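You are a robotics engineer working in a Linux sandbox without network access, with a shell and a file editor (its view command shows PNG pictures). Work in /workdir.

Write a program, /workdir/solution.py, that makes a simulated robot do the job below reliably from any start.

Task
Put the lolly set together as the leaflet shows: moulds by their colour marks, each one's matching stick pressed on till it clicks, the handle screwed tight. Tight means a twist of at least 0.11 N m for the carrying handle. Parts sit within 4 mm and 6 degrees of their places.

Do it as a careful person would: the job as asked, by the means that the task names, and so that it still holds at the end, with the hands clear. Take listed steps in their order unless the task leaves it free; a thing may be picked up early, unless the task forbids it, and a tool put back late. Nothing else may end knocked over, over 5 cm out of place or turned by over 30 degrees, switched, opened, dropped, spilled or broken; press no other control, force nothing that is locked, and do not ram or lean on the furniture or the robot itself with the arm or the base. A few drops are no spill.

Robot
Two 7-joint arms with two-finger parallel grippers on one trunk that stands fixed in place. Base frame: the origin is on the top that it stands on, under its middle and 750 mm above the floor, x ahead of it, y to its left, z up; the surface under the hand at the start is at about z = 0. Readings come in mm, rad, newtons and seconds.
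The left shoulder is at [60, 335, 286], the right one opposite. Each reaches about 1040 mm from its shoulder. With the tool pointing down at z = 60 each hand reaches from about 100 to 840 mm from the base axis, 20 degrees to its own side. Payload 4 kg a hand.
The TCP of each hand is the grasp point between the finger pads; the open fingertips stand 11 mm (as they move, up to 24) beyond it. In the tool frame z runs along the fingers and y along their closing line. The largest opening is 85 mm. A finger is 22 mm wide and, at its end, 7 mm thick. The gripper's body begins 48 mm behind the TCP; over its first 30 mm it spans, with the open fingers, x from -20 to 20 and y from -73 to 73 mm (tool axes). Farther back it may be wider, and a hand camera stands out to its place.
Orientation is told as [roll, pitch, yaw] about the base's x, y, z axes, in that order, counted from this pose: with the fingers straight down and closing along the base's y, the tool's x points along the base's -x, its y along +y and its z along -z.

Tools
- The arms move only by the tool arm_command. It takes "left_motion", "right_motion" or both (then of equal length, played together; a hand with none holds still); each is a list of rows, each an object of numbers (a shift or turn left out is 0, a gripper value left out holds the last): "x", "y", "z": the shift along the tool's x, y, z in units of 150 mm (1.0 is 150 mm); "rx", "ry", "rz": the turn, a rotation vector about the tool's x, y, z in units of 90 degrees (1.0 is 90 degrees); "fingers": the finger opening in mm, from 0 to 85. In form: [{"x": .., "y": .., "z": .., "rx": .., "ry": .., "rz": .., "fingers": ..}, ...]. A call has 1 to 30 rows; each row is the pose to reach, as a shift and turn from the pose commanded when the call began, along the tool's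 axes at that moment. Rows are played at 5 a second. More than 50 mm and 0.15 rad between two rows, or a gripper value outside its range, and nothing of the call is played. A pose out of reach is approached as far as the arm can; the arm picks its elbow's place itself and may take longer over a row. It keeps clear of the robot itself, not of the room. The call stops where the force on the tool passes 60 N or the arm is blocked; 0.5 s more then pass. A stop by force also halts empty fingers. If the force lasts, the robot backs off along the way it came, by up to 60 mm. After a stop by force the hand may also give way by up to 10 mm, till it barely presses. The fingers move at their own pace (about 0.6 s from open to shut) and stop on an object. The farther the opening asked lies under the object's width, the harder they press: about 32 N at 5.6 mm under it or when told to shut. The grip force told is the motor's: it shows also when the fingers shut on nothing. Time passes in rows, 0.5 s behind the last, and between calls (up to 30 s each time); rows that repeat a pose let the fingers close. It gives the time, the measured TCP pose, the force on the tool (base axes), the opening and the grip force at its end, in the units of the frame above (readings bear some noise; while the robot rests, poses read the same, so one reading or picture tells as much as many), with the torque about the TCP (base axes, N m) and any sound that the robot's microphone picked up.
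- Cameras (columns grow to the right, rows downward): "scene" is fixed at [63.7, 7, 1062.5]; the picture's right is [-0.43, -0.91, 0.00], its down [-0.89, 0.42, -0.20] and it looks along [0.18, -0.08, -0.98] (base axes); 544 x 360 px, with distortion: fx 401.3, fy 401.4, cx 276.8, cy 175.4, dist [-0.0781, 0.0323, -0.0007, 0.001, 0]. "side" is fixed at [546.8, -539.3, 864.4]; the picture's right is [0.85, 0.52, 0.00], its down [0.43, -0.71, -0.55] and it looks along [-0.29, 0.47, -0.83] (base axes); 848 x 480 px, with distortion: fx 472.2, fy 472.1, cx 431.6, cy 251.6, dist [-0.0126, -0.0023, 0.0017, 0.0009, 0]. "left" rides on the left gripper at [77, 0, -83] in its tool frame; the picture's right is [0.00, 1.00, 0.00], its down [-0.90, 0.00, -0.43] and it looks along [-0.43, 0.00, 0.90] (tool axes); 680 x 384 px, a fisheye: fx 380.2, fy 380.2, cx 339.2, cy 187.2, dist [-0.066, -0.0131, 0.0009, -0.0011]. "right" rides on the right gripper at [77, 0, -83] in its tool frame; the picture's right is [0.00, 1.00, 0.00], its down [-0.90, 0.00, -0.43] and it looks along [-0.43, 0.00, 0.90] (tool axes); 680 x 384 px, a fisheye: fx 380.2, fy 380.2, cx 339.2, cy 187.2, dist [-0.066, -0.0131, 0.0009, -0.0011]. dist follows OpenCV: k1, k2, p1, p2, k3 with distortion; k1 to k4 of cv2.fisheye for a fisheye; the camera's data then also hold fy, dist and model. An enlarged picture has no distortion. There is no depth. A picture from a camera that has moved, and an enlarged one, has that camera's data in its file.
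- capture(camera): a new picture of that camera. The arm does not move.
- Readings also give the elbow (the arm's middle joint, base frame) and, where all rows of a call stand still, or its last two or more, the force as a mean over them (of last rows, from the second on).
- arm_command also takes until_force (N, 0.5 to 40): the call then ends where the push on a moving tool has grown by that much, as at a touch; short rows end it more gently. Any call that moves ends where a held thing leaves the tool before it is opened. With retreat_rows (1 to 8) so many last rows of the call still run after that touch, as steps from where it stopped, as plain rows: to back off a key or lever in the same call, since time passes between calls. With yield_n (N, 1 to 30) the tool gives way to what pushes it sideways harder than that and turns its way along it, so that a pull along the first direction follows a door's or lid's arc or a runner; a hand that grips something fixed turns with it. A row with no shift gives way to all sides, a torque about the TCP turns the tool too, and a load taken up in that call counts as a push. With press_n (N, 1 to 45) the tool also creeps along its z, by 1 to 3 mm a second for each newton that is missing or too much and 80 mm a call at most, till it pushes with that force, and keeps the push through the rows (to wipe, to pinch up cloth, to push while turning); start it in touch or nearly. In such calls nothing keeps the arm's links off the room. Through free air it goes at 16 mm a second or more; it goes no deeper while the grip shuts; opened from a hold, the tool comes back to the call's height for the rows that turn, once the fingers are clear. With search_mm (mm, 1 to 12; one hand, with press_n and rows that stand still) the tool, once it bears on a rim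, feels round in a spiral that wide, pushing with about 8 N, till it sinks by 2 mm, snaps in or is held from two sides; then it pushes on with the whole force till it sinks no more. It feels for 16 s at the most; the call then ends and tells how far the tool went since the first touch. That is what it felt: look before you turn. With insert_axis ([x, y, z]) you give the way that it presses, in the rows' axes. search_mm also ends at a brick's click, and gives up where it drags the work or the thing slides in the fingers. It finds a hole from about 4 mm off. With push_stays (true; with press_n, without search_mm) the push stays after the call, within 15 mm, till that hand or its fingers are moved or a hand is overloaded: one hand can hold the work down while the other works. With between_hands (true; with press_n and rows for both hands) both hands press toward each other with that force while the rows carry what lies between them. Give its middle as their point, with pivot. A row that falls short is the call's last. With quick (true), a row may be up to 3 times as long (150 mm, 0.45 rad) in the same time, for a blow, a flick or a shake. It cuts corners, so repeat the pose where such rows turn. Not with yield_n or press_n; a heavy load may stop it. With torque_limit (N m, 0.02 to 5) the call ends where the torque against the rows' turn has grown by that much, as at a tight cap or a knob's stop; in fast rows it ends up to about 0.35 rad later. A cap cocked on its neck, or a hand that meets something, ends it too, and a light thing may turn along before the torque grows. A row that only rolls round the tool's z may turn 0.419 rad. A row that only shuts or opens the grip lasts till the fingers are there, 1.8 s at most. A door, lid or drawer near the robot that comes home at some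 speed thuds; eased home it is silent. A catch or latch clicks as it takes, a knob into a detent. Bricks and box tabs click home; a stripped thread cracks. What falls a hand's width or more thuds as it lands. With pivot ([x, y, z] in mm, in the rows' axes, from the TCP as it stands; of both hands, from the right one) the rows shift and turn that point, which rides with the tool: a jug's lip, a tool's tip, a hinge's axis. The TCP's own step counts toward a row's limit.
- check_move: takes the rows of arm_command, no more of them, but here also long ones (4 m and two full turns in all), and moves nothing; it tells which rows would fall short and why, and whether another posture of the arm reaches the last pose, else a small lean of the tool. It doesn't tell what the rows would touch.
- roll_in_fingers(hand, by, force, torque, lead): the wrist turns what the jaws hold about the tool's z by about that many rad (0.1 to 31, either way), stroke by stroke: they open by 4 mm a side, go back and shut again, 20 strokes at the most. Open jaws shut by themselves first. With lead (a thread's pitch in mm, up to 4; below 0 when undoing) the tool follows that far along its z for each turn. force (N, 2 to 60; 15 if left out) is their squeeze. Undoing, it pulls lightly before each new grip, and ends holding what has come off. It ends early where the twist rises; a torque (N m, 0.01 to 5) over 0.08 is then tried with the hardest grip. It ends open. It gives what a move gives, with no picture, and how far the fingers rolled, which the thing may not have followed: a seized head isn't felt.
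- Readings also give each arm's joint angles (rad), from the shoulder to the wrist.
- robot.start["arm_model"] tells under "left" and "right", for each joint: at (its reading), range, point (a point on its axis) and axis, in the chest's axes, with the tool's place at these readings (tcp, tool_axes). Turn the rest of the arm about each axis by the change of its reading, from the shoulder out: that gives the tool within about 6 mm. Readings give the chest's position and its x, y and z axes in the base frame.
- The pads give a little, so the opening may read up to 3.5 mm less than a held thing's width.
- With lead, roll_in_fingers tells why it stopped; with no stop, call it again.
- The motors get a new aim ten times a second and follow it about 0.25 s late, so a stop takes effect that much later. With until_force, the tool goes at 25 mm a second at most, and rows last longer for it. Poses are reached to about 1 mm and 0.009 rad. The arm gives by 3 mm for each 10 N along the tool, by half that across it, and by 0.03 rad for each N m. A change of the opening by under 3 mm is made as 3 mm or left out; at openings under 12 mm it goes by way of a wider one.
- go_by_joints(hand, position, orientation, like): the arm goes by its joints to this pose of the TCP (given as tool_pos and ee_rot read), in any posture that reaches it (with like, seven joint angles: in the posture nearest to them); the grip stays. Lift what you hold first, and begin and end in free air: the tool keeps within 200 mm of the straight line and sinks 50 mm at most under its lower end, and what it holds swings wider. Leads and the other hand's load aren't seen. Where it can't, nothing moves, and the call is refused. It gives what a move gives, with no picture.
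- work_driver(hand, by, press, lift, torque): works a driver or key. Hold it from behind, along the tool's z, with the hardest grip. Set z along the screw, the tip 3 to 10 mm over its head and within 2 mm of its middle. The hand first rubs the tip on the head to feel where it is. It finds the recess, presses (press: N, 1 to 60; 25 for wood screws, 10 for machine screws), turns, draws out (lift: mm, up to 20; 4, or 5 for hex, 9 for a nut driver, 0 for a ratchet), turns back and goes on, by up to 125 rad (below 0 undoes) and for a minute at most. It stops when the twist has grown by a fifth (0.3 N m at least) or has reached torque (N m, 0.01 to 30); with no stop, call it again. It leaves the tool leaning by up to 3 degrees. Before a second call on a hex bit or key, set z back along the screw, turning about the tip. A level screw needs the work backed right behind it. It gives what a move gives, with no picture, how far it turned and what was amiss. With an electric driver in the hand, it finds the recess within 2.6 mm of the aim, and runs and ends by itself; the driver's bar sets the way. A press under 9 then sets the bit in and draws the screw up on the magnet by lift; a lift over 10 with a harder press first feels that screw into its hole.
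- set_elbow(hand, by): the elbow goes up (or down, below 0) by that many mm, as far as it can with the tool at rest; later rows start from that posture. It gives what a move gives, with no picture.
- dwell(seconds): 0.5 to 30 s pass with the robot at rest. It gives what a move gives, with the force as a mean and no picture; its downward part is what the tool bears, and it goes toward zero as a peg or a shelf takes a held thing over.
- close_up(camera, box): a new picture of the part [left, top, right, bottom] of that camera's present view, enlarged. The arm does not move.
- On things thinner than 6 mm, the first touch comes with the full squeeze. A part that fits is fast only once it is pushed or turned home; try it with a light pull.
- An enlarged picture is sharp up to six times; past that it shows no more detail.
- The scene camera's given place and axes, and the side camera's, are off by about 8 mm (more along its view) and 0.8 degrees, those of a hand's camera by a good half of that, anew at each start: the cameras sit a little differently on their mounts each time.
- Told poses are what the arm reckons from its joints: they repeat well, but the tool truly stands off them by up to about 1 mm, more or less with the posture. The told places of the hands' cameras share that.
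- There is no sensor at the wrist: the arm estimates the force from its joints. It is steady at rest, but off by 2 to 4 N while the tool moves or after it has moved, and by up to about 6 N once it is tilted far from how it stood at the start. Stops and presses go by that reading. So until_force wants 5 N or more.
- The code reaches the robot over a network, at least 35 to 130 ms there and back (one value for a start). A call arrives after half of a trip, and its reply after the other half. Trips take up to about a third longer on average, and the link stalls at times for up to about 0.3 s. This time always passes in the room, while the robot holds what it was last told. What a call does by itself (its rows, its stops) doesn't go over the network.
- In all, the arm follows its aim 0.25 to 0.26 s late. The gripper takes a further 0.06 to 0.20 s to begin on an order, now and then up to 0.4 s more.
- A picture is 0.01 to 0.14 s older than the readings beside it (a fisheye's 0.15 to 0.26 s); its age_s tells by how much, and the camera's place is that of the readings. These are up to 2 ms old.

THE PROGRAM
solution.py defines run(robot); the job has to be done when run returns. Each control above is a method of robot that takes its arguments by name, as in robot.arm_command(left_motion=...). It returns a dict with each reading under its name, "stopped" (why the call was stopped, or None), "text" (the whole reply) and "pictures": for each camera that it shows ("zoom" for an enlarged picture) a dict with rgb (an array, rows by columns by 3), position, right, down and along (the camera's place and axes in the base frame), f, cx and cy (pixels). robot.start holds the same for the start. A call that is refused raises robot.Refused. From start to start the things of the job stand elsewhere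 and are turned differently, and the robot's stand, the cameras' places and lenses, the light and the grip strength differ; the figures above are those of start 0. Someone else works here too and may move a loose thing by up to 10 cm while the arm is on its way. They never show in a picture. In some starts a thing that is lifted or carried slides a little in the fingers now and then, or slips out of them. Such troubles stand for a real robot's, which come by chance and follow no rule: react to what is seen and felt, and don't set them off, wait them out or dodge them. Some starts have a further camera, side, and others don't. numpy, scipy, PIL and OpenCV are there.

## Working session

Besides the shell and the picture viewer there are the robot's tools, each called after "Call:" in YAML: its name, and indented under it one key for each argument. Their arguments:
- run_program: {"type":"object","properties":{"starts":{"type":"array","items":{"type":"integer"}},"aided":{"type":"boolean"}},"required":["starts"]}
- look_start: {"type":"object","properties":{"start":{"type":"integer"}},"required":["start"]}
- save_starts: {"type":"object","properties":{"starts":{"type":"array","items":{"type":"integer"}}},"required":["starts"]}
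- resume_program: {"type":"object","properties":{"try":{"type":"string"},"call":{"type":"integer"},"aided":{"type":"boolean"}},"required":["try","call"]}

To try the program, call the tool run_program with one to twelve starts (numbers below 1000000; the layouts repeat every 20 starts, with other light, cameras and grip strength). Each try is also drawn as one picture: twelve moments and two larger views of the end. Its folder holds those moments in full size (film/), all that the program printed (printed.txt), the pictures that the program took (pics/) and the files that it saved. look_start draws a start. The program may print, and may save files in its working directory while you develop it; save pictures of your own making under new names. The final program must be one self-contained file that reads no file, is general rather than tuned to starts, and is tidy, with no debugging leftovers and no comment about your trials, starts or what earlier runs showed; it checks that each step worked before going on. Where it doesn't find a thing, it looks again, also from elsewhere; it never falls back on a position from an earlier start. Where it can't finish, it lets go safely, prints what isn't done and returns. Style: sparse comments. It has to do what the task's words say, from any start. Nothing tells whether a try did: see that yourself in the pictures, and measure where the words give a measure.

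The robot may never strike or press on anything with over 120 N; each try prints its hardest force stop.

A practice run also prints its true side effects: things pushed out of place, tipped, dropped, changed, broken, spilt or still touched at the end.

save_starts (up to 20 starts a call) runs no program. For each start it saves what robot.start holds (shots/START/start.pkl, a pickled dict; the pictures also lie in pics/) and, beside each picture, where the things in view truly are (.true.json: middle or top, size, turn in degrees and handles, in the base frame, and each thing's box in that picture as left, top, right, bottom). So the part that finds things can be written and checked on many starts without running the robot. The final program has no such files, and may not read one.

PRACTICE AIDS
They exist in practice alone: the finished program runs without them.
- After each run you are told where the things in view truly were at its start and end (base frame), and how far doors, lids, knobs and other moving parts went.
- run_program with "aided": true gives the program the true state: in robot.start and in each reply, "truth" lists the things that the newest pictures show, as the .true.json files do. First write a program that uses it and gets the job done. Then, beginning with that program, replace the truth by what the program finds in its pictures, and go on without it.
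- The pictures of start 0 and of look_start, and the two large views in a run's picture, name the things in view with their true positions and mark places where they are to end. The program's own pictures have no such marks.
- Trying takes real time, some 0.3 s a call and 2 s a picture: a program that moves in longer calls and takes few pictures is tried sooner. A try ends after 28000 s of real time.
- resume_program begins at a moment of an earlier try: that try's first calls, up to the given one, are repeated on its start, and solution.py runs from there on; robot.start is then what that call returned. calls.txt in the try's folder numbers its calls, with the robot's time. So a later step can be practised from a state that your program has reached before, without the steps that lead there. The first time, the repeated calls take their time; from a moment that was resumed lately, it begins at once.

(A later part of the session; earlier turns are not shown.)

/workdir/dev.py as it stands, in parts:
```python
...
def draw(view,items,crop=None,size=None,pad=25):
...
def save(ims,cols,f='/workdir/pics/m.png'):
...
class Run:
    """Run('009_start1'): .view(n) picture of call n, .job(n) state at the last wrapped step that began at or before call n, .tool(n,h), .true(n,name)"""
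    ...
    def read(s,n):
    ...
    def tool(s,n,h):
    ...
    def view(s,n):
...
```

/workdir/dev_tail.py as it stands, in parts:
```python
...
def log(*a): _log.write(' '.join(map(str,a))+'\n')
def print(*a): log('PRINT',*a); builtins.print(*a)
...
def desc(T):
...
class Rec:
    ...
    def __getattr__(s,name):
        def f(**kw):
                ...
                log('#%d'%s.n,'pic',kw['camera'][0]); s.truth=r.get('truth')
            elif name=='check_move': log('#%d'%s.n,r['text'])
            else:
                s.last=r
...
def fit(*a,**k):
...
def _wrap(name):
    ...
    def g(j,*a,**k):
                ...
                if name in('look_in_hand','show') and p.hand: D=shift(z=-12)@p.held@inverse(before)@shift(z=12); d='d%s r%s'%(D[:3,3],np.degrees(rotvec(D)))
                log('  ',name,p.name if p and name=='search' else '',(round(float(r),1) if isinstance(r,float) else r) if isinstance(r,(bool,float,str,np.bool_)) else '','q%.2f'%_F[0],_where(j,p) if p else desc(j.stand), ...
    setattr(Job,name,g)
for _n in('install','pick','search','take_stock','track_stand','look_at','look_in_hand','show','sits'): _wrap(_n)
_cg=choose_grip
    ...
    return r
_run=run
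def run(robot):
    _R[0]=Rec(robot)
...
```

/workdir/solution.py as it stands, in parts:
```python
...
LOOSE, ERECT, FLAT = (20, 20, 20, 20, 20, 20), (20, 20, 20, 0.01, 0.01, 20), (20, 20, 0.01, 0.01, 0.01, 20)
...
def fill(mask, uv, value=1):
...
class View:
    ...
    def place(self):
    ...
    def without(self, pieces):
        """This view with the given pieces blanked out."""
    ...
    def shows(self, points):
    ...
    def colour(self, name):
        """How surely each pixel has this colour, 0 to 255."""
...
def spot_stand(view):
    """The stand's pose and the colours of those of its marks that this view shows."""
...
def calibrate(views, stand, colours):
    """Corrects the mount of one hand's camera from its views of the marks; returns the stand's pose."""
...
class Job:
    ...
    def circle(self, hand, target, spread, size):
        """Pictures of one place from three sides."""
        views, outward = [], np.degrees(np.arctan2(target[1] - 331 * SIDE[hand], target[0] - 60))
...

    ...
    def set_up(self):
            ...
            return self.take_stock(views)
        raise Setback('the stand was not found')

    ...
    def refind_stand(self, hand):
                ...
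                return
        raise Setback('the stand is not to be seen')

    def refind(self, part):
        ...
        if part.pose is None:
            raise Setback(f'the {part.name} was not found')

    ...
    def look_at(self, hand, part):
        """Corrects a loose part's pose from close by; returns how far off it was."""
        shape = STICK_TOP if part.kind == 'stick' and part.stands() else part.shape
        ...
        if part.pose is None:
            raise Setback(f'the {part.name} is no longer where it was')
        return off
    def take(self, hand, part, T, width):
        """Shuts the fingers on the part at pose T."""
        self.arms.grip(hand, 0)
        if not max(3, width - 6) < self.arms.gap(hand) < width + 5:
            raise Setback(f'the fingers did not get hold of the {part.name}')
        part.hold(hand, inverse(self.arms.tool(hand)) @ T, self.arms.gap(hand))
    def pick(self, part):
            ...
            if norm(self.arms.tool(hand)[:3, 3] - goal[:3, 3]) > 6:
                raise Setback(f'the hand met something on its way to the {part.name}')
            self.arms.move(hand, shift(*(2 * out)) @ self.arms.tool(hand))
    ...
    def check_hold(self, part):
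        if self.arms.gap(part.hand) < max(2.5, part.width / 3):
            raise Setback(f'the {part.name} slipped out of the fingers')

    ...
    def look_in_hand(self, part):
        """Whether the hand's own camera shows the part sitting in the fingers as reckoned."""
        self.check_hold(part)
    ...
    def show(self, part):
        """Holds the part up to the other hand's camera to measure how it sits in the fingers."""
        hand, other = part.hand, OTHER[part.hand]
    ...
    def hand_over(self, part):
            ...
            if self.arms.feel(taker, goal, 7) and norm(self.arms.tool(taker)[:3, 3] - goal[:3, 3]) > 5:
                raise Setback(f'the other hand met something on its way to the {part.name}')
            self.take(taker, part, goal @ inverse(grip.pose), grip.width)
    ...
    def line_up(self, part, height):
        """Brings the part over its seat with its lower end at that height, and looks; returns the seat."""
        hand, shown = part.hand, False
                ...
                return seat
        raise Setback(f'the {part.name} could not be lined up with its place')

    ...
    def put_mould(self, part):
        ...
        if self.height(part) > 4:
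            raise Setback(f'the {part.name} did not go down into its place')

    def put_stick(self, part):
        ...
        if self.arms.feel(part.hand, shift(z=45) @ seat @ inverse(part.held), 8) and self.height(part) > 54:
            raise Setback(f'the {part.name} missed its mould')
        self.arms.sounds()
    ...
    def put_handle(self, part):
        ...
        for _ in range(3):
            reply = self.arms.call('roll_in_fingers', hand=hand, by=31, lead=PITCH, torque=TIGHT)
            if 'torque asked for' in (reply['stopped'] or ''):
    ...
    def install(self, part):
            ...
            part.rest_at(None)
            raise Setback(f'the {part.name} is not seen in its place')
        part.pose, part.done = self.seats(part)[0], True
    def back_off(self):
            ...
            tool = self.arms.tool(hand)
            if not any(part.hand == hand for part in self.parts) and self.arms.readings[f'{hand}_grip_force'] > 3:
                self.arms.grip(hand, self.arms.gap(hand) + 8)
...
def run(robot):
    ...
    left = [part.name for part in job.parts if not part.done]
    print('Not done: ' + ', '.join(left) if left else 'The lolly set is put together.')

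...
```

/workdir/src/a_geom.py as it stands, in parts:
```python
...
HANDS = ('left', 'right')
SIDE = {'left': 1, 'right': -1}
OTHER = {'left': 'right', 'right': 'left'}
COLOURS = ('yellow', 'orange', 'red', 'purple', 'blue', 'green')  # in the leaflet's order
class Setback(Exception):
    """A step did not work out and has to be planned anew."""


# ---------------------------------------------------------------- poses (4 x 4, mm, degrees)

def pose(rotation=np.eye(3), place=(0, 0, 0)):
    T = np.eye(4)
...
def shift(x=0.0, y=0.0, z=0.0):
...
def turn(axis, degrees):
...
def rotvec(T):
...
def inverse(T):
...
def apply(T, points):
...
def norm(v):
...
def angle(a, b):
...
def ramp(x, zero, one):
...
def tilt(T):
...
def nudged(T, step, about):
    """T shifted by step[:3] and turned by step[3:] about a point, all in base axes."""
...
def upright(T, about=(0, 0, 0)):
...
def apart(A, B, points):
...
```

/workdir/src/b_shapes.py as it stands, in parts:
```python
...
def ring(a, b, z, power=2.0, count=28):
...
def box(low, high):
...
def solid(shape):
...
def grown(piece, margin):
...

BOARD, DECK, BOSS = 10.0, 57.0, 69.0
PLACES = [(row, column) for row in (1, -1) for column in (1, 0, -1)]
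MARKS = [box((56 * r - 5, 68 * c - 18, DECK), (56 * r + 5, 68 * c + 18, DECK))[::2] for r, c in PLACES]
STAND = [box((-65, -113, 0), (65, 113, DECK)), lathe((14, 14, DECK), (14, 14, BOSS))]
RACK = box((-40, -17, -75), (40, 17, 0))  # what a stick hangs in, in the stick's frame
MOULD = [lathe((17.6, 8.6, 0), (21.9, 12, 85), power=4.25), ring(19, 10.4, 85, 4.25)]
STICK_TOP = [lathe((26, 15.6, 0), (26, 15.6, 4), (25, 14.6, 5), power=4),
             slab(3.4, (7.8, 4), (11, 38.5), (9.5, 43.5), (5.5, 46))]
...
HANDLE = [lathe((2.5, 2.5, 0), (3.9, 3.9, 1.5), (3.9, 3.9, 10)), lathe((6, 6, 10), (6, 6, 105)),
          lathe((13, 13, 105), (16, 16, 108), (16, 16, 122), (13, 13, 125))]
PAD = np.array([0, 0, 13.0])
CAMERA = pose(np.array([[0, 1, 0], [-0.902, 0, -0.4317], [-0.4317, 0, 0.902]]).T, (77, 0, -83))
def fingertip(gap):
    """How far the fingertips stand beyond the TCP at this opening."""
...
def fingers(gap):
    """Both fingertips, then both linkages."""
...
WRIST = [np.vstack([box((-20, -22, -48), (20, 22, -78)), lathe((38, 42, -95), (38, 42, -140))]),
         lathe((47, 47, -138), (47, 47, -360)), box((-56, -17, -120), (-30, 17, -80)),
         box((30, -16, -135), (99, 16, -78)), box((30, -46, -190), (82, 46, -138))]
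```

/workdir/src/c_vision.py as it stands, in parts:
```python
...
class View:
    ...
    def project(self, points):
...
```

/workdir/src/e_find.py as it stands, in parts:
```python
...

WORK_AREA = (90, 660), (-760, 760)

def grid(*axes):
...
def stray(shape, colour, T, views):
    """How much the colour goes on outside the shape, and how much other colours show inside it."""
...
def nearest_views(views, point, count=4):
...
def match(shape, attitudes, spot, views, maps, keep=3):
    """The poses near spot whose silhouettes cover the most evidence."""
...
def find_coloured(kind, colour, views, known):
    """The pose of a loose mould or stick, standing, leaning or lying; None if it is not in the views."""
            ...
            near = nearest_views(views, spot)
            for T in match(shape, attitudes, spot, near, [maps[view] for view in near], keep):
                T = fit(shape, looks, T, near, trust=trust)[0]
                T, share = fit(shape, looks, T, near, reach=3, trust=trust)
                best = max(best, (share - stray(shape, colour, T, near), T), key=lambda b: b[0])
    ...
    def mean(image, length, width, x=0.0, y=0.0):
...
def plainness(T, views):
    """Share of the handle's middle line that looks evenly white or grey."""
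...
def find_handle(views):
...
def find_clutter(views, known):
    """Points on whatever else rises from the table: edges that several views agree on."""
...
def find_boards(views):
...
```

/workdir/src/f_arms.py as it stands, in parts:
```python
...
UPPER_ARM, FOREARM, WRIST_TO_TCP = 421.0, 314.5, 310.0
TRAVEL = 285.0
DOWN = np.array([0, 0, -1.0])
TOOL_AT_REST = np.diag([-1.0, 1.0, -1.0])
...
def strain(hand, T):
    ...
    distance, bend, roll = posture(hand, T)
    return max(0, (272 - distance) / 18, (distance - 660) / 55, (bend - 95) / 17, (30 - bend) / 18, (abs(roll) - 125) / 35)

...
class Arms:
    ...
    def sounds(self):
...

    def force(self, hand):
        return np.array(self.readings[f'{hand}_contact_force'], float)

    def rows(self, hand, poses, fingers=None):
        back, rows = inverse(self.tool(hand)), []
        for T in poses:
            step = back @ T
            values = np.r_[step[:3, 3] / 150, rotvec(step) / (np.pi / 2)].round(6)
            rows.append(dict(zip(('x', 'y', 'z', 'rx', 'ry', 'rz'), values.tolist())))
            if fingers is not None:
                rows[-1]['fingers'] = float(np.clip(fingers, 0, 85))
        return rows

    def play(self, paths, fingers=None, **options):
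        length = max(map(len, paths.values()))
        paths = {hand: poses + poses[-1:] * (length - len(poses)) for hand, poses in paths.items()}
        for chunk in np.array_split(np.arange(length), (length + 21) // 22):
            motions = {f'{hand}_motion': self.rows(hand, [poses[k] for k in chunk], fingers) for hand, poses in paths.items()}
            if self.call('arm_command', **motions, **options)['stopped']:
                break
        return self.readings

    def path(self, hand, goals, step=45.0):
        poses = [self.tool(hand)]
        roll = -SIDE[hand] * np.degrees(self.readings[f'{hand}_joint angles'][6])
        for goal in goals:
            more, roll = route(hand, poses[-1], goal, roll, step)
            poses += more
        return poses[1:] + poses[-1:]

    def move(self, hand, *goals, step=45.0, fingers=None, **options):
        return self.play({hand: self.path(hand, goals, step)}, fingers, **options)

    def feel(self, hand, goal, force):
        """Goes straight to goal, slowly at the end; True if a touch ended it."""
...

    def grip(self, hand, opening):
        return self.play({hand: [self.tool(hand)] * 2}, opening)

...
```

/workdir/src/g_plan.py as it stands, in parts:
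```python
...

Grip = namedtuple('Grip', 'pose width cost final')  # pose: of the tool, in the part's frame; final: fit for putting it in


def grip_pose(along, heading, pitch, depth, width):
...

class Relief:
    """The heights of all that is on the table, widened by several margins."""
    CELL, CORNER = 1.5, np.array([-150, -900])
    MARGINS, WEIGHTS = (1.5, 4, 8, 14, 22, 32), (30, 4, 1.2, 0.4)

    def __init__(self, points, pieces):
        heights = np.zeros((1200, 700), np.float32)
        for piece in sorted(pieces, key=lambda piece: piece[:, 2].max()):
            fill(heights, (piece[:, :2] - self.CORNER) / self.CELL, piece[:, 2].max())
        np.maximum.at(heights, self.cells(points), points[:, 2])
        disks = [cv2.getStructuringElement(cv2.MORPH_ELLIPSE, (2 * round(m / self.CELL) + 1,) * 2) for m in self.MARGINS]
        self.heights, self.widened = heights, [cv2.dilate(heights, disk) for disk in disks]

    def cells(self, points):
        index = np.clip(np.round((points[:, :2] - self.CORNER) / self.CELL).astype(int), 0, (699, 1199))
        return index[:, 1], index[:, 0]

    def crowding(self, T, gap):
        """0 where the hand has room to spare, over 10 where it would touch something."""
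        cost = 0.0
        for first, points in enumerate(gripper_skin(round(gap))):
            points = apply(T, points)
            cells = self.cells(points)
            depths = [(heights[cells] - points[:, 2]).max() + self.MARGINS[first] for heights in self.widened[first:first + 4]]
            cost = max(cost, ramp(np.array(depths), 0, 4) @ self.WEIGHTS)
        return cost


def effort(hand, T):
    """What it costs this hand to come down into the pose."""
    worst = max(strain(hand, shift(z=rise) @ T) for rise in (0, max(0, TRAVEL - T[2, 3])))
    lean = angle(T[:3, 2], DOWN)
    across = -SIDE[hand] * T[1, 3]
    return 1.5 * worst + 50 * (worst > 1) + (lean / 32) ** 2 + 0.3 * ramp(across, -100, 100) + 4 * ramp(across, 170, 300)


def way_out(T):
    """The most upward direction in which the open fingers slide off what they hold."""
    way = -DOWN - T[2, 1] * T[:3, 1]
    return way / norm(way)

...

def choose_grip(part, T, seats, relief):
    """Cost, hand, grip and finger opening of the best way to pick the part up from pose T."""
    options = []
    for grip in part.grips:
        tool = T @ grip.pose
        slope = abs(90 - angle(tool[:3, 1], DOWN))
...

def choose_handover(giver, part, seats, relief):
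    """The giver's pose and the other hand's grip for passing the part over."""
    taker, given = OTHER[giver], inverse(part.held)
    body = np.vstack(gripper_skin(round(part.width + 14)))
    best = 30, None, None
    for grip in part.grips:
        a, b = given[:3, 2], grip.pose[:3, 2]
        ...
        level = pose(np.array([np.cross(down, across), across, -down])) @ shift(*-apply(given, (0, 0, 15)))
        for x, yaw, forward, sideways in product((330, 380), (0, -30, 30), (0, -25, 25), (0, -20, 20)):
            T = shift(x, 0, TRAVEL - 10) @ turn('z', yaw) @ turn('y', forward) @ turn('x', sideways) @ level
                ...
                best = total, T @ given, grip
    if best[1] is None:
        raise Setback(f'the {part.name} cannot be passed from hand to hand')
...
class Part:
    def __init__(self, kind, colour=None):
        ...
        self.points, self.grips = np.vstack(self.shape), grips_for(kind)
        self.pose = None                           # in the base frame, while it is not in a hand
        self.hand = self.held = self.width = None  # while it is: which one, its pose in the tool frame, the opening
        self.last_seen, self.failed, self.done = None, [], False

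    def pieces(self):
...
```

```bash
cd /workdir
grep -c 'out of reach' runs/01[01]*/log.txt | tr '\n' ' '; grep -h 'out of reach' runs/011*/log.txt | sed 's/F\[.*can://' | cut -c1-170 | head -6
for s in 6 9 13 18; do grep -B1 -A1 -m1 'by=31' runs/011_start$s/log.txt | sed 's/hand=.*torqu=0.17//' | cut -c1-330; done
cat > t13.py <<'E'
from dev import *
m=[]
for d in sorted(glob.glob('runs/0*_start*')):
    if d[5:8] not in ('009','011'): continue
    R=Run(d[5:])
    P=[(0,0,10),(85,0,-100),(0,55,-60),(0,-55,-60)]
    m.append(np.min([norm(apply(R.tool(n,h),P)[:,:2]-(60,335*SIDE[h])) for n in range(1,len(R.L),1) for h in HANDS],0))
print(np.min(m,0))
R=Run('011_start13'); ims=[]
for n in list(R.pic)[12:16:3]:
    v=R.view(n); im=draw(v,[])
    for x in (620,650,680): cv2.polylines(im,[v.project(np.array([(x,y,0.) for y in range(-700,701,100)])).astype(np.int32)],False,(255,0,0))
    ims.append(cv2.resize(im,(400,400)))
save(ims,2)
E
python t13.py | head
```

```text
runs/010_start3/log.txt:0 runs/010_start4/log.txt:0 runs/010_start5/log.txt:3 runs/011_start11/log.txt:0 runs/011_start13/log.txt:0 runs/011_start15/log.txt:0 runs/011_start18/log.txt:0 runs/011_start6/log.txt:0 runs/011_start7/log.txt:0 runs/011_start8/log.txt:0 runs/011_start9/log.txt:0 #288 t606 left_=9 until=6 [286.0, -116.3, 195.9] F[0, 1, 1] g31.3/29 STOP stopped in row 8 (left hand): touch 
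#289 t671  [286.6, -116.5, 190.8] F[0, 1, -1] g46.8/0  fingers rolled: 17.453|strokes: 6
#290 t695  [286.4, -116.5, 190.1] F[1, 0, -1] g46.4/0 STOP the twist at the wrist rose to the torque asked for fingers rolled: 1.239|strokes: 3
#313 t664 right=9 until=6 [282.5, -13.2, 199.4] F[-1, 2, 1] g30.8/31 STOP stopped in row 8 (right hand): touch 
#314 t726  [281.3, -13.4, 196.8] F[-2, 0, 0] g45.6/0  fingers rolled: 13.614|strokes: 5
#315 t769  [282.6, -13.3, 196.8] F[-2, 0, -1] g46.0/0 STOP the twist at the wrist rose to the torque asked for fingers rolled: 5.044|strokes: 4
#326 t696 left_=9 until=6 [285.7, -18.7, 194.4] F[-2, -1, 1] g30.8/28 STOP stopped in row 8 (left hand): touch 
#327 t766  [285.5, -18.6, 189.2] F[-1, -1, -1] g46.4/0  fingers rolled: 17.104|strokes: 6
#328 t794  [286.3, -18.2, 189.0] F[-1, -2, 0] g47.2/0 STOP the twist at the wrist rose to the torque asked for fingers rolled: 1.274|strokes: 3
#280 t581 left_=9 until=6 [281.2, -30.6, 194.3] F[-2, 0, 0] g30.8/27 STOP stopped in row 7 (left hand): touch 
#281 t648  [281.1, -29.4, 188.3] F[-3, -3, -2] g46.8/0  fingers rolled: 17.802|strokes: 6
#282 t672  [280.6, -30.3, 187.5] F[0, -1, 0] g46.8/0 STOP the twist at the wrist rose to the torque asked for fingers rolled: 0.733|strokes: 2
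[112.65 198.15  92.   109.63]
```

View /workdir/pics/m.png

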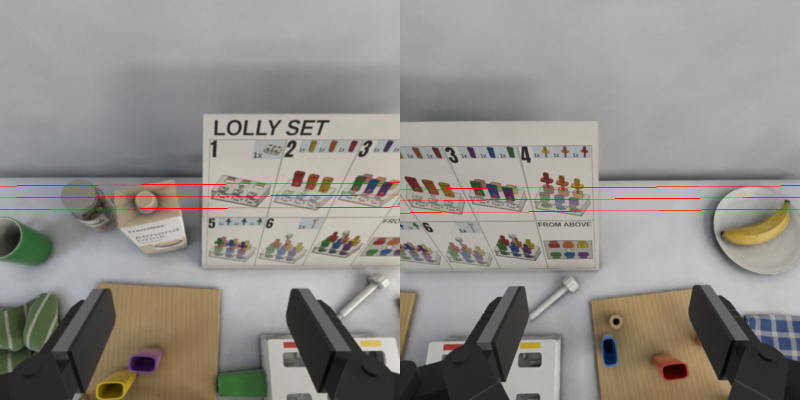

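```bash
cd /workdir && python - <<'E'
import re
def sub(f,a,b):
    s=open(f).read(); assert s.count(a)==1,(f,a,s.count(a)); open(f,'w').write(s.replace(a,b))
def between(f,a,b,new):
    s=open(f).read(); i=s.index(a); j=s.index(b,i) if b else len(s); open(f,'w').write(s[:i]+new+s[j:])
sub('src/a_geom.py','''planned anew."""
''','''planned anew."""


class OutOfReach(Setback):
    """The arm cannot get there; nothing has moved."""
''')
f='src/f_arms.py'
sub(f,'TRAVEL = 285.0\n','ARM_BASES = np.array([(60, 335), (60, -335)])\nOVERHEAD = 230.0\n')
sub(f,'''    return max(0, (272 - distance) / 18, (distance - 660) / 55, (bend - 95) / 17, (30 - bend) / 18, (abs(roll) - 125) / 35)''',
'''    corners = apply(T, [(0, 0, 10), (85, 0, -100), (0, 55, -60), (0, -55, -60)])
    room = norm(corners[:, None, :2] - ARM_BASES).min()
    return max(0, (272 - distance) / 18, (distance - 660) / 55, (bend - 95) / 17, (30 - bend) / 18,
               (abs(roll) - 125) / 35, (95 - room) / 30)''')
between(f,'    def rows(self','    def path(self','''    def rows(self, hand, poses, fingers=None):
        back, rows, before = inverse(self.tool(hand)), [], np.zeros(3)
        for T in poses:
            short = rotvec(back @ T)
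            long = short * (1 - 2 * np.pi / max(norm(short), 1e-9))
            before = long if norm(long - before) < norm(short - before) else short
            values = np.r_[(back @ T)[:3, 3] / 150, before / (np.pi / 2)].round(6)
            rows.append(dict(zip(('x', 'y', 'z', 'rx', 'ry', 'rz'), values.tolist())))
            if fingers is not None:
                rows[-1]['fingers'] = float(np.clip(fingers, 0, 85))
        return rows

    def play(self, paths, fingers=None, **options):
        """Moves the hands through their poses; returns why they stopped short, or None."""
        length = max(map(len, paths.values()))
        paths = {hand: poses + poses[-1:] * (length - len(poses)) for hand, poses in paths.items()}
        for chunk in np.array_split(np.arange(length), (length + 21) // 22):
            motions = {f'{hand}_motion': self.rows(hand, [poses[k] for k in chunk], fingers) for hand, poses in paths.items()}
            reply = self.call('arm_command', **motions, **options)
            if reply['stopped'] or 'out of reach' in reply['text']:
                return reply['stopped'] or 'out of reach'
        return None

    def reaches(self, hand, poses):
        some = poses[::-((len(poses) + 29) // 30)][::-1]
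        try:
            return 'would fall short' not in self.robot.check_move(**{f'{hand}_motion': self.rows(hand, some)})['text']
        except self.robot.Refused:
            return False

''')
between(f,'    def move(self','    def grip(self','''    def travel(self, paths, fingers=None):
        stopped = self.play(paths, fingers)
        if stopped:
            raise Setback(f'the arm did not get through: {stopped}')

    def move(self, hand, *goals, step=45.0):
        self.travel({hand: self.path(hand, goals, step)})

    def feel(self, hand, goal, force, slowly=14):
        """Goes straight to goal, slowly at the end; True if a touch ended it."""
        way = self.tool(hand)[:3, 3] - goal[:3, 3]
        left = [d for d in np.r_[0:slowly:2, slowly + 2:600:12] if d < norm(way)][::-1]
        return bool(self.play({hand: [shift(*(way * d / norm(way))) @ goal for d in left] + [goal]}, until_force=force))

    def press(self, hand, force, slide=np.zeros(3), **options):
        """Presses straight down, standing still or sliding along."""
        tool = self.tool(hand)
        poses = [shift(*(slide * share)) @ tool for share in np.linspace(0, 1, 5 + int(norm(slide) / 7))]
        self.play({hand: poses}, press_n=force, insert_axis=(DOWN @ tool[:3, :3]).tolist(), **options)

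''')
sub(f,'''        return self.play({hand: [self.tool(hand)] * 2}, opening)''','''        self.play({hand: [self.tool(hand)] * 2}, opening)''')
between(f,'    def force(self','    def rows(self','')

f='src/g_plan.py'
sub(f,'''final: fit for putting it in
''','''final: fit for putting it in
Plan = namedtuple('Plan', 'cost hand grip opening slide', defaults=(np.inf, None, None, None, None))
''')
between(f,'class Relief:','def way_out','''class Relief:
    """The heights of all that is on the table."""
    CELL, CORNER = 1.5, np.array([-150, -900])
    MARGINS, WEIGHTS = (1.5, 4, 8, 14, 22, 32), (30, 4, 1.2, 0.4)

    def __init__(self, points, pieces):
        self.heights, self.widened = np.zeros((1200, 700), np.float32), {}
        for piece in sorted(pieces, key=lambda piece: piece[:, 2].max()):
            fill(self.heights, (piece[:, :2] - self.CORNER) / self.CELL, piece[:, 2].max())
        np.maximum.at(self.heights, self.cells(points), points[:, 2])

    def cells(self, points):
        index = np.clip(np.round((points[:, :2] - self.CORNER) / self.CELL).astype(int), 0, (699, 1199))
        return index[:, 1], index[:, 0]

    def depths(self, points, *margins):
        """How far each point lies under the highest thing within each margin of it."""
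        for margin in set(margins) - set(self.widened):
            disk = cv2.getStructuringElement(cv2.MORPH_ELLIPSE, (2 * round(margin / self.CELL) + 1,) * 2)
            self.widened[margin] = cv2.dilate(self.heights, disk)
        cells = self.cells(points)
        return np.array([self.widened[margin][cells] for margin in margins]) - points[:, 2]

    def crowding(self, T, gap):
        """0 where the hand has room to spare, over 10 where it would touch something."""
        cost = 0.0
        for first, points in enumerate(gripper_skin(round(gap))):
            points, margins = apply(T, points), self.MARGINS[first:first + 4]
            cost = max(cost, ramp(self.depths(points, *margins).max(1) + margins[0], 0, 4) @ self.WEIGHTS,
                       40 * ramp(points[:, 0].max() - WORK_AREA[0][1], -20, 10))
        return cost

    def headroom(self, T, gap, load=None):
        """The least height at which the hand in this pose, and its load, pass over everything."""
        rises = []
        for points, margin, spare in ((np.vstack(gripper_skin(round(gap))), 32, 55), (load, 22, 13)):
            if points is not None:
                points = apply(T, points)
                rises.append(spare + max(self.depths(points, margin).max(), MOULD_TOP - points[:, 2].min()))
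        return T[2, 3] + max(rises)

    def clearing(self, near):
        """A place close by and in easy reach, with nothing high around it."""
        places = grid(np.arange(330, 411, 20.0), np.arange(-330, 331, 20.0), [0.0]).reshape(-1, 3)
        around = np.vstack([ring(r, r, 0) for r in (10, 45, 80)])
        return min(places, key=lambda place: self.depths(place + around, 22).mean() + norm((place - near)[:2]) / 12)


def effort(hand, T):
    """What it costs this hand to come down into the pose."""
    worst = max(strain(hand, shift(z=rise) @ T) for rise in (0, max(0, OVERHEAD - T[2, 3])))
    lean = angle(T[:3, 2], DOWN)
    across = -SIDE[hand] * T[1, 3]
    return 1.5 * worst + 50 * (worst > 1) + (lean / 32) ** 2 + 0.3 * ramp(across, -100, 100) + 4 * ramp(across, 170, 300)


''')
between(f,'def choose_grip','def choose_handover','''def choose_grip(part, T, seats, relief, limit=40):
    """The best way to pick the part up from pose T."""
    options = []
    for grip in part.grips:
        tool = T @ grip.pose
        slope = abs(90 - angle(tool[:3, 1], DOWN))
        if angle(tool[:3, 2], DOWN) < 62 and slope < 50:
            options += [(grip.cost + 4 * (not grip.final) + effort(hand, tool) + (slope / 30) ** 2, hand, grip) for hand in HANDS]
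    best = Plan()
    for cost, hand, grip in sorted(options, key=lambda option: option[0]):
        if cost >= min(best.cost, limit):
            break
        cost += part.penalty(hand, T @ grip.pose)
        if grip.final:
            cost += min(placing(hand, grip.pose, grip.width, seats, relief)[0], 7)
        for spare, dearer in ((26, 0), (14, 0.4), (7, 1.5)):
            total = cost + dearer + relief.crowding(T @ grip.pose, grip.width + spare)
            if total < best.cost:
                best = Plan(total, hand, grip, grip.width + spare)
    return best


def touches(part, relief, gap):
    """Costs, hands and poses for setting the fingertips on top of the part, the best first."""
    body, found = apply(part.pose, part.skin), []
    tips = box((-11, -gap / 2 - 7, fingertip(gap)), (11, gap / 2 + 7, fingertip(gap)))
    for rank, along in enumerate({'mould': (44, 22, 66), 'stick': (2, -24, 24, -44), 'handle': (115, 80, 45)}[part.kind]):
        spot = np.r_[apply(part.pose, (0, 0, along))[:2], body[abs(part.skin[:, 2] - along) < 4, 2].max()]
        for heading, way, lean in product(range(0, 360, 30), range(0, 360, 45), (0, 20, 35, 50)):
            if lean or not way:
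                attitude = turn('z', way) @ turn('y', lean) @ pointing(heading - way)
                corners = apply(attitude, tips)
                T = shift(*(spot - corners[corners[:, 2] < corners[:, 2].min() + 2].mean(0))) @ attitude
                cost = rank + relief.crowding(T, gap)
                if cost < 12:
                    found += [(cost + effort(hand, T) + part.penalty(hand, T), hand, T) for hand in HANDS]
    return sorted((touch for touch in found if touch[0] < 20), key=lambda touch: touch[0])


def choose_drag(part, seats, relief, gap=8):
    """The best way to slide a hemmed-in part, under the fingertips, toward where it can be gripped."""
    body, found = apply(part.pose, part.skin), touches(part, relief, gap)[:60]
    clearing, best = relief.clearing(part.last_seen), Plan()

    def overlap(slide):
        return (relief.depths(body + slide, 1.5) > 4).sum()

    for heading, length in product(range(0, 360, 15), (30, 60, 90, 125)):
        slides = np.outer(np.linspace(0, length, length // 10 + 1), turn('z', heading)[:3, 0])
        cost = 0.15 * (max(map(overlap, slides)) - overlap(0)) + length / 80 + norm((part.last_seen + slides[-1] - clearing)[:2]) / 100
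        if cost > 12:
            continue
        easiest = 20, None, None
        for start, hand, T in found:
            if start < easiest[0] - 1:
                poses = [shift(*slide) @ T for slide in slides[:0:-2]]
                worst = max(relief.crowding(P, gap) for P in poses) + effort(hand, poses[0])
                easiest = min(easiest, (max(start, worst), hand, T), key=lambda touch: touch[0])
        cost += easiest[0] / 3
        if easiest[1] and cost < best.cost:
            cost += min(choose_grip(part, shift(*slides[-1]) @ part.pose, seats, relief, min(16, best.cost - cost)).cost, 20)
            if cost < best.cost:
                best = Plan(cost, easiest[1], Grip(inverse(part.pose) @ easiest[2], 0, 0, False), gap, slides[-1])
    return best


''')
between(f,'    body = np.vstack(gripper_skin(round(part.width + 14)))','    for grip in part.grips:\n        a, b','''    body = np.vstack(gripper_skin(round(part.width + 14)))
    best = 30, None, None
''')
sub(f,'def choose_handover(giver, part, seats, relief):','def choose_handover(giver, part, seats, relief, near):')
between(f,'        for x, yaw, forward, sideways in product((330, 380)','    if best[1] is None:','''        for inward, yaw, forward, sideways in product((0, 0.5, 1), (0, -30, 30), (0, -25, 25), (0, -20, 20)):
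            x, y = near[:2] + inward * ((360, 0) - near[:2])
            total = cost + 2 * inward + (abs(yaw) + abs(forward) + abs(sideways)) / 200
            if total >= best[0]:
                continue
            T = shift(x, y) @ turn('z', yaw) @ turn('y', forward) @ turn('x', sideways) @ level
            rise = max(relief.headroom(T @ given, part.width, part.load()) - (T @ given)[2, 3],
                       relief.headroom(T @ grip.pose, grip.width + 20) - (T @ grip.pose)[2, 3])
            T = shift(z=rise) @ T
            worst = max(strain(hand, T @ tool @ shift(z=-back)) for hand, tool in ((giver, given), (taker, grip.pose)) for back in (0, 70))
            total += rise / 100 + 2 * worst + 50 * (worst > 1) + part.penalty(taker, T @ grip.pose)
            if total < best[0]:
                best = total, T @ given, grip
''')
sub(f,'''        self.pose = None                           #''','''        self.skin = np.vstack([skin(piece, 4) for piece in solid(self.shape)])
        self.pose = None                           #''')
sub(f,'''        self.last_seen, self.failed, self.done = None, [], False
''','''        self.last_seen = self.unseen_at = None
        self.failed, self.sweeps, self.presses = [], 0, 0
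        self.fastened, self.done = kind == 'mould', False

    def load(self):
        return apply(self.held, self.skin)

    def penalty(self, hand, T):
        """What earlier failures say against this pose of the hand."""
        return sum(weight for other, tried, weight in self.failed if hand == other and apart(T, tried, np.eye(3) * 40) < 14)
''')
sub('src/b_shapes.py','BOARD, DECK, BOSS = 10.0, 57.0, 69.0','BOARD, DECK, BOSS, MOULD_TOP = 10.0, 57.0, 69.0, 95.0')
f='src/e_find.py'
sub(f,'WORK_AREA = (90, 660), (-760, 760)','WORK_AREA = (-20, 680), (-790, 790)')
sub(f,'''            for T in match(shape, attitudes, spot, near, [maps[view] for view in near], keep):
                T = fit(shape, looks, T, near, trust=trust)[0]
''','''            guesses = match(shape, attitudes, spot, near, [maps[view] for view in near], keep)
            near = [view.without(known) for view in near]
            for T in guesses:
                T = fit(shape, looks, T, near, trust=trust)[0]
''')
E
cat > src/h_job.py <<'E'
# ---------------------------------------------------------------- the job

SEAT_HEIGHT = {'mould': 8.0, 'stick': 93.0, 'handle': 59.5}
PITCH, TIGHT = 2.0, 0.17
REST = {hand: shift(380, 400 * SIDE[hand], 330) @ pointing(0) for hand in HANDS}


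def camera_at(place, heading, pitch):
    attitude = pointing(heading, pitch)
    return shift(*(place - apply(attitude, CAMERA[:3, 3]))) @ attitude


def raised(T, height):
    return shift(z=max(0, height - T[2, 3])) @ T


class Job:
    def __init__(self, robot):
        self.arms = Arms(robot)
        self.parts = [Part(kind, colour) for kind in ('mould', 'stick') for colour in COLOURS] + [Part('handle')]
        self.stand = self.colours = None
        self.clutter, self.racks, self.boards = np.zeros((0, 3)), [], []

    # ---- what is where

    def pieces(self, but=None):
        return [piece for part in self.parts if part is not but for piece in part.pieces()]

    def furniture(self):
        return [] if self.stand is None else self.racks + [apply(self.stand, piece) for piece in STAND]

    def same_colour(self, part):
        """The other things that have this part's colour."""
        marks = [apply(self.stand, mark) for mark, colour in zip(MARKS, self.colours) if colour == part.colour]
        twins = [other for other in self.parts if other is not part and other.colour == part.colour]
        return marks + [piece for other in twins for piece in other.pieces()]

    def held_by(self, hand):
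        return next((part for part in self.parts if part.hand == hand), None)

    def held_at(self, part):
        return self.arms.tool(part.hand) @ part.held

    def relief(self, but=None):
        return Relief(self.clutter, self.boards + self.furniture() + self.pieces(but))

    def seats(self, part):
        if part.kind == 'handle':
            return [self.stand @ shift(z=SEAT_HEIGHT['handle']) @ turn('z', yaw) for yaw in range(0, 360, 30)]
        row, column = PLACES[self.colours.index(part.colour)]
        return [self.stand @ shift(32 * row, 68 * column, SEAT_HEIGHT[part.kind]) @ turn('z', yaw) for yaw in (90, -90)]

    def seat_near(self, part, T):
        return max(self.seats(part), key=lambda seat: seat[:3, 0] @ T[:3, 0])

    def height(self, part, T):
        """How far a part at T stands above its seat; endless if it is somewhere else."""
        x, y, z = T[:3, 3] - self.seats(part)[0][:3, 3]
        return z if np.hypot(x, y) < 12 and tilt(T) < 20 else np.inf

    # ---- getting about

    def go(self, hand, goal, fingers=None, then=()):
        """Takes the hand to goal, no higher than it needs to pass over things; it must reach the poses in then, too."""
        here, relief, part = self.arms.tool(hand), self.relief(), self.held_by(hand)
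        gap, load = max(self.arms.gap(hand), fingers or 0), part.load() if part else None
        for detour in ([], [shift(x=380 - T[0, 3]) @ T for T in (here, goal)]):
            height = max(relief.headroom(T, gap, load) for T in self.arms.path(hand, detour + [goal], step=20))
            stops = [raised(T, height) for T in [here] + detour + [goal]]
            if self.arms.reaches(hand, self.arms.path(hand, stops + [goal, *then])):
                self.arms.travel({hand: self.arms.path(hand, stops, step=30 if part else 45)}, fingers)
                if height > goal[2, 3] + 1 and self.arms.feel(hand, goal, 10, slowly=0):
                    raise Setback('the hand met something on its way down')
                return
        raise OutOfReach(f'the {hand} arm cannot get there')

    def reach(self, hand, goal, fingers=None, then=()):
        """The same, with the other hand out of the way."""
        other = OTHER[hand]
        rest = shift(y=SIDE[other] * np.clip(SIDE[other] * goal[1, 3] - 60, 0, 330)) @ REST[other]
        if SIDE[other] * (rest[1, 3] - self.arms.tool(other)[1, 3]) > 25 or self.arms.tool(other)[2, 3] < 280:
            self.go(other, rest)
        self.go(hand, goal, fingers, then)

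    def first_of(self, go, hand, goals):
        for goal in goals[:12]:
            try:
                return go(hand, goal, None if self.held_by(hand) else 85)
            except OutOfReach:
                continue
        raise OutOfReach(f'the {hand} arm finds no place to look from')

    # ---- looking round

    def sweep(self, number):
        """Pictures of the whole table from both hands; each number has viewpoints of its own."""
        *offset, lean = ((0, 0, 0, 0), (20, 45, 20, -16), (-15, -50, 50, 8))[number % 3]
        stops = [(380 - 50 * (-1) ** k, 220 - 110 * k, 530, 12 + lean) for k in range(5)]
        views = []
        for x, y, z, pitch in stops + [(410, 130 * k, 510, 40) for k in (-1.5, -0.5, 0.5, 1.5)]:
            paths = {}
            for hand in HANDS:
                goal = camera_at(np.array([x, y + 280 * SIDE[hand], z]) + offset, 0, pitch)
                if not views and self.stand is not None:
                    self.reach(hand, REST[hand])
                paths[hand] = goal
            self.arms.travel({hand: self.arms.path(hand, [goal]) for hand, goal in paths.items()}, 85)
            views += [self.arms.look(hand) for hand in HANDS]
        return views

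    def circle(self, hand, target, spread, size):
        """Pictures of one place from three sides."""
        views, outward = [], np.degrees(np.arctan2(target[1] - 331 * SIDE[hand], max(target[0] - 60, 60)))
        for heading, pitch, far in ((-spread, 0, 330), (0, 20, 370), (spread, 0, 330)):
            poses = [aimed(pointing(outward + heading + more, pitch + lean), target, far + farther)
                     for more, lean, farther in product((0, 25, -25), (0, 12, -12, 24, -30), (0, 60, 120))]
            self.first_of(self.reach, hand, sorted(poses, key=lambda T: strain(hand, T) + max(0, 285 - T[2, 3]) / 10))
            views.append(self.arms.look(hand, target + ring(size, size, 0)))
        return views

    def set_up(self):
        for number in range(3):
            try:
                views = self.sweep(number)
                stand, colours = max(map(spot_stand, views), key=lambda found: len(found[1]))
                if len(set(colours.values())) < len(COLOURS):
                    raise Setback('the colour marks were not all seen')
                self.colours = [colours[k] for k in range(len(MARKS))]
                self.stand, corners = stand, apply(stand, np.vstack(MARKS))
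                for hand in HANDS:
                    close = self.circle(hand, apply(stand, (0, 0, DECK)), 110, 110)
                    far = [view for view in views if view.mount is close[0].mount and view.shows(corners).all()]
                    self.stand = calibrate(close + far, stand, self.colours)
                return self.take_stock(views)
            except Setback as setback:
                print(setback)
        raise Setback('the stand was not found')

    def search(self, part, views):
        if part.kind == 'handle':
            part.rest_at(find_handle(views))
        else:
            part.rest_at(find_coloured(part.kind, part.colour, views, self.same_colour(part)))

    def take_stock(self, views):
        for part in self.parts[::-1]:
            if not part.done:
                self.search(part, [view for view in views if view.place[0, 2] < 0])
        self.racks = self.racks or [apply(part.pose, RACK) for part in self.parts if part.kind == 'stick' and part.stands()]
        self.clutter, self.boards = find_clutter(views, self.furniture() + self.pieces()), find_boards(views)

    def track_stand(self, views):
        """Follows the stand by its marks; False if they are not to be seen."""
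        carried = [apply(self.held_at(part), piece) for part in self.parts if part.hand for piece in solid(part.shape)]
        spotted = [spot_stand(view)[0] for view in views]
        for guess in [self.stand] + [T for T in spotted if T is not None]:
            moved = guess @ inverse(self.stand)
            hiding = carried + [apply(moved, piece) if part.done else piece for part in self.parts for piece in part.pieces()]
            clear = [view.without(hiding) for view in views]
            T = fit(MARKS, self.colours, guess, clear, reach=8, trust=FLAT)[0]
            T, share = fit(MARKS, self.colours, T, clear, reach=2, trust=FLAT)
            if share > 0.6 and sum(view.shows(apply(T, np.vstack(MARKS))).sum() for view in clear) >= 4:
                for part in self.parts:
                    if part.done:
                        part.pose = T @ inverse(self.stand) @ part.pose
                self.stand = T
                return True
        return False

    def refind_stand(self, hand):
        for heading, pitch in ((0, 22), (-90, 22), (-160, 15)):
            poses = [aimed(pointing(heading * SIDE[hand], pitch - less), apply(self.stand, (0, 0, DECK)), 450) for less in (0, 12, 24)]
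            self.first_of(self.reach, hand, poses)
            if self.track_stand([self.arms.look(hand)]):
                return
        raise Setback('the stand is not to be seen')

    def find_in_seat(self, part, views, rises=(0,)):
        """The part's pose if the pictures show it standing in its seat, at one of these heights above home."""
        shape, looks = {'mould': (MOULD[1:], 'dark'), 'stick': (STICK_TOP, part.colour), 'handle': (HANDLE[2:], 'plain')}[part.kind]
        trust = (1.5, 1.5, 0.5, 0.5, 0.5, 2) if len(views) == 1 else (3, 3, 4, 2, 2, 3)
        views, best = [view.without(self.same_colour(part)) for view in views], (0.5, None)
        for rise in rises:
            guess = shift(z=rise) @ self.seats(part)[0]
            T, share = fit(shape, looks, guess, views, 3, trust)
            if apart(T, guess, np.vstack(shape)) < 3 + len(views) and share > best[0]:
                best = share, upright(T, np.vstack(shape).mean(0))
        return best[1]

    def refind(self, part):
        part.rest_at(None)
        if part.last_seen is not None:
            hand = 'left' if part.last_seen[1] > 0 else 'right'
            views = self.circle(hand, np.r_[part.last_seen[:2], 40], 70, 170)
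            self.track_stand(views)
            part.rest_at(self.find_in_seat(part, views, range(0, 36, 5)))
            if part.pose is None:
                self.search(part, views)
        if part.pose is None:
            part.last_seen, part.sweeps = None, part.sweeps + 1
            views = self.sweep(part.sweeps)
            self.track_stand(nearest_views(views, self.stand[:3, 3]))
            self.take_stock(views)
            if part.pose is None:
                self.search(part, views)
        if part.pose is None:
            raise Setback(f'the {part.name} was not found')

    # ---- picking up

    def look_at(self, hand, part):
        """Corrects a loose part's pose from close by; returns how far off it was."""
        shape = STICK_TOP if part.kind == 'stick' and part.stands() else part.shape
        trust = (15, 15, 3, 0.01, 0.01, 20) if part.stands() else (15, 15, 2, 5, 5, 20)
        views = [self.arms.look(hand, apply(part.pose, np.vstack(shape))).without(self.same_colour(part))]
        T = fit(shape, part.looks, part.pose, views, reach=4 if part.kind == 'handle' else 7, trust=trust)[0]
        T, share = fit(shape, part.looks, T, views, reach=2, trust=trust)
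        share = share * plainness(T, views) if part.kind == 'handle' else share - stray(shape, part.colour, T, views)
        if share > 0.45:
            off = apart(T, part.pose, part.points)
            part.rest_at(T)
            return off
        if part.unseen_at is not None and norm(part.unseen_at - part.last_seen) < 6:
            return 0.0  # found in the same place again, so it is only hidden from here
        part.unseen_at = part.last_seen
        raise Setback(f'the {part.name} is no longer where it was')

    def approach(self, part):
        """Brings a hand over the part, to grip it or else to slide it out of a tight spot; returns the plan."""
        for _ in range(12):
            seats, relief = self.seats(part), self.relief(part)
            plan = choose_grip(part, part.pose, seats, relief)
            if plan.cost > 13 and apply(part.pose, part.points)[:, 2].min() < BOARD + 8:
                drag = choose_drag(part, seats, relief)
                plan = drag if drag.cost + 2 < plan.cost or plan.cost > 22 and drag.hand else plan
            if plan.cost > 33 and plan.slide is None:
                break
            goal = part.pose @ plan.grip.pose
            then = [goal] if plan.slide is None else [goal, shift(*plan.slide) @ goal]
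            try:
                self.reach(plan.hand, shift(*(60 * way_out(goal))) @ goal, plan.opening, then)
            except OutOfReach:
                part.failed.append((plan.hand, goal, 50))
                continue
            if self.look_at(plan.hand, part) < 9:
                return plan
        raise Setback(f'there is no way to get at the {part.name}')

    def drag(self, part, plan):
        hand, goal = plan.hand, part.pose @ plan.grip.pose
        part.failed.append((hand, goal, 4))
        self.arms.feel(hand, shift(z=25) @ goal, 8, slowly=0)
        if self.arms.feel(hand, shift(z=-12) @ goal, 6, slowly=24):
            self.arms.press(hand, 6, plan.slide)
            part.last_seen = part.last_seen + plan.slide
        self.arms.move(hand, shift(z=60) @ self.arms.tool(hand), step=15)
        self.refind(part)

    def take(self, hand, part, T, width):
        """Shuts the fingers on the part at pose T."""
        self.arms.grip(hand, 0)
        if not max(3, width - 6) < self.arms.gap(hand) < width + 5:
            raise Setback(f'the fingers did not get hold of the {part.name}')
        part.hold(hand, inverse(self.arms.tool(hand)) @ T, self.arms.gap(hand))

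    def pick(self, part):
        for _ in range(5):
            plan = self.approach(part)
            if plan.slide is None:
                break
            self.drag(part, plan)
        else:
            raise Setback(f'the {part.name} does not come out into the open')
        hand, goal = plan.hand, part.pose @ plan.grip.pose
        part.failed.append((hand, goal, 3))
        out = way_out(goal)
        self.arms.move(hand, shift(*(42 * out)) @ goal)
        if self.arms.feel(hand, goal, 7):
            if norm(self.arms.tool(hand)[:3, 3] - goal[:3, 3]) > 6:
                raise Setback(f'the hand met something on its way to the {part.name}')
            self.arms.move(hand, shift(*(2 * out)) @ self.arms.tool(hand))
        self.take(hand, part, part.pose, plan.grip.width)
        part.failed.pop()
        if not self.entered(part):
            self.arms.move(hand, shift(*(25 * out)) @ goal, shift(*(25 * out - 50 * DOWN)) @ goal, step=12)

    # ---- holding

    def check_hold(self, part):
        if self.arms.gap(part.hand) < max(2.5, part.width / 3):
            raise Setback(f'the {part.name} slipped out of the fingers')

    def fit_in_hand(self, part, T, views, reach, trust):
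        axes = self.arms.tool(part.hand)[:3, :3]
        return fit(part.shape, part.looks, T, views, reach, trust, axes, apply(inverse(part.held), PAD))

    def view_in_hand(self, hand, part, margin):
        return self.arms.look(hand, grown(apply(self.held_at(part), part.points), margin)).without(self.same_colour(part))

    def look_in_hand(self, part):
        """Whether the hand's own camera shows the part sitting in the fingers as reckoned."""
        self.check_hold(part)
        tool = self.arms.tool(part.hand)
        T, share = self.fit_in_hand(part, tool @ part.held, [self.view_in_hand(part.hand, part, 0)], 3, (1, 1, 1, 1, 1, 1))
        if share < 0.78 or apart(T, tool @ part.held, part.points) > (2 if part.kind == 'stick' else 3):
            return False
        part.held = inverse(tool) @ T
        return True

    def into_the_open(self, part):
        relief = self.relief()
        goal = shift(*relief.clearing(self.arms.tool(part.hand)[:3, 3])) @ pointing(0)
        self.reach(part.hand, raised(goal, relief.headroom(goal, part.width, part.load()) + 10))

    def show(self, part):
        """Holds the part up to the other hand's camera to measure how it sits in the fingers."""
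        hand, other = part.hand, OTHER[part.hand]
        self.into_the_open(part)
        tool, middle = self.arms.tool(hand), apply(self.held_at(part), part.skin).mean(0)
        poses = [aimed(pointing((90 + more) * SIDE[other], pitch), middle, 320) for more in (0, -20, 20, -40) for pitch in (-45, -30)]
        self.first_of(self.go, other, sorted(poses, key=lambda T: strain(other, T) > 0.9))
        self.check_hold(part)
        side = self.view_in_hand(other, part, 15).without([apply(tool, grown(piece, 2)) for piece in fingers(part.width) + WRIST])
        own, found = self.view_in_hand(hand, part, 8), []
        for (x, z), pitch in product(((0, 0), (0, 9), (0, -9), (9, 0), (-9, 0)), (0, 12, -12, 26, -26, 45, -45)):
            T = tool @ nudged(part.held, np.r_[x, 0, z, 0, np.radians(pitch), 0], PAD)
            found.append(self.fit_in_hand(part, T, [side], 7, (15, 0.1, 15, 0.1, 20, 0.1)))
            if found[-1][1] > 0.85:
                break
        T, share = self.fit_in_hand(part, max(found, key=lambda f: f[1])[0], [side, own], 3, (3, 1.5, 3, 2, 3, 2))
        if share > 0.5:
            part.held = inverse(tool) @ T
        self.go(other, shift(y=SIDE[other] * max(0, SIDE[other] * tool[1, 3] - 60)) @ REST[other])

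    def hand_over(self, part):
        giver, taker = part.hand, OTHER[part.hand]
        self.show(part)
        offer, grip = choose_handover(giver, part, self.seats(part), self.relief(), self.arms.tool(giver)[:3, 3])
        goal = offer @ part.held @ grip.pose
        part.failed.append((taker, goal, 3))
        self.go(giver, offer)
        self.go(taker, goal @ shift(z=-130), grip.width + 20, [goal])
        self.arms.move(taker, goal @ shift(z=-45), step=25)
        self.check_hold(part)
        T = self.held_at(part)
        view = self.view_in_hand(taker, part, 0).without([apply(self.arms.tool(giver), piece) for piece in fingers(part.width)])
        for reach in (5, 2):
            T, share = fit(part.shape, part.looks, T, [view], reach, (2, 2, 2, 2, 2, 2))
        goal = (T if share > 0.5 else self.held_at(part)) @ grip.pose
        self.arms.move(taker, goal @ shift(z=-35))
        if self.arms.feel(taker, goal, 7) and norm(self.arms.tool(taker)[:3, 3] - goal[:3, 3]) > 5:
            raise Setback(f'the other hand met something on its way to the {part.name}')
        self.take(taker, part, goal @ inverse(grip.pose), grip.width)
        self.withdraw(giver)

    def withdraw(self, hand):
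        """Opens this hand and takes it away from the other one."""
        self.arms.grip(hand, min(85, max(self.arms.gap(hand), 20) + 14))
        back = self.arms.tool(hand) @ shift(z=-70)
        self.arms.move(hand, back, shift(0, 90 * SIDE[hand], 40) @ back, step=20)
        self.go(hand, shift(y=SIDE[hand] * max(0, SIDE[hand] * back[1, 3] - 100)) @ REST[hand])

    def let_go(self, part):
        hand, tool = part.hand, self.arms.tool(part.hand)
        self.arms.grip(hand, part.width + (9 if part.kind == 'mould' else 16))
        part.rest_at(tool @ part.held)
        self.arms.move(hand, shift(z=60) @ tool, step=15)

    def set_down(self, part):
        self.into_the_open(part)
        lowest = apply(self.held_at(part), part.points)[:, 2].min()
        self.arms.feel(part.hand, shift(z=-lowest) @ self.arms.tool(part.hand), 6, slowly=20)
        self.let_go(part)
        part.rest_at(None)

    # ---- putting in

    def entered(self, part):
        """Whether the stick or handle in the hand already stands in its place and only has to be fastened."""
        return part.kind != 'mould' and self.height(part, self.held_at(part)) < (40 if part.kind == 'stick' else 8)

    def line_up(self, part, height):
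        """Brings the part over its seat with its lower end at that height, and looks; returns the seat."""
        hand, shown = part.hand, False
        for _ in range(5):
            seat = placing(hand, inverse(part.held), part.width, self.seats(part), self.relief())[1]
            over = shift(z=height - apply(seat, part.points)[:, 2].min())
            goal = over @ seat @ inverse(part.held)
            self.reach(hand, goal)
            if not self.look_in_hand(part) and not shown:
                self.show(part)
                shown = True
                continue
            if not self.track_stand([self.arms.look(hand)]):
                self.refind_stand(hand)
                continue
            seat = self.seat_near(part, seat)
            if apart(over @ seat, self.held_at(part), part.points) < 12:
                self.arms.move(hand, over @ seat @ inverse(part.held))
                return seat
        raise Setback(f'the {part.name} could not be lined up with its place')

    def lower(self, part, seat, height, force):
        """Lowers the part to that height above its seat, or till it touches; returns the height that it got to."""
        self.arms.feel(part.hand, shift(z=height) @ seat @ inverse(part.held), force)
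        self.check_hold(part)
        return self.height(part, self.held_at(part))

    def put_mould(self, part):
        if self.lower(part, self.line_up(part, MOULD_TOP + 13), -4, 8) > 4:
            raise Setback(f'the {part.name} did not go down into its place')

    def put_stick(self, part):
        if not self.entered(part) and self.lower(part, self.line_up(part, MOULD_TOP + 18), 45, 8) > 54:
            raise Setback(f'the {part.name} missed its mould')
        self.arms.sounds()
        self.lower(part, self.seat_near(part, self.held_at(part)), -8, 16)
        part.fastened = 'snap' in self.arms.sounds()
        for force in (32, 44) if part.presses else (20, 32):
            if not part.fastened:
                self.arms.press(part.hand, force, search_mm=5)
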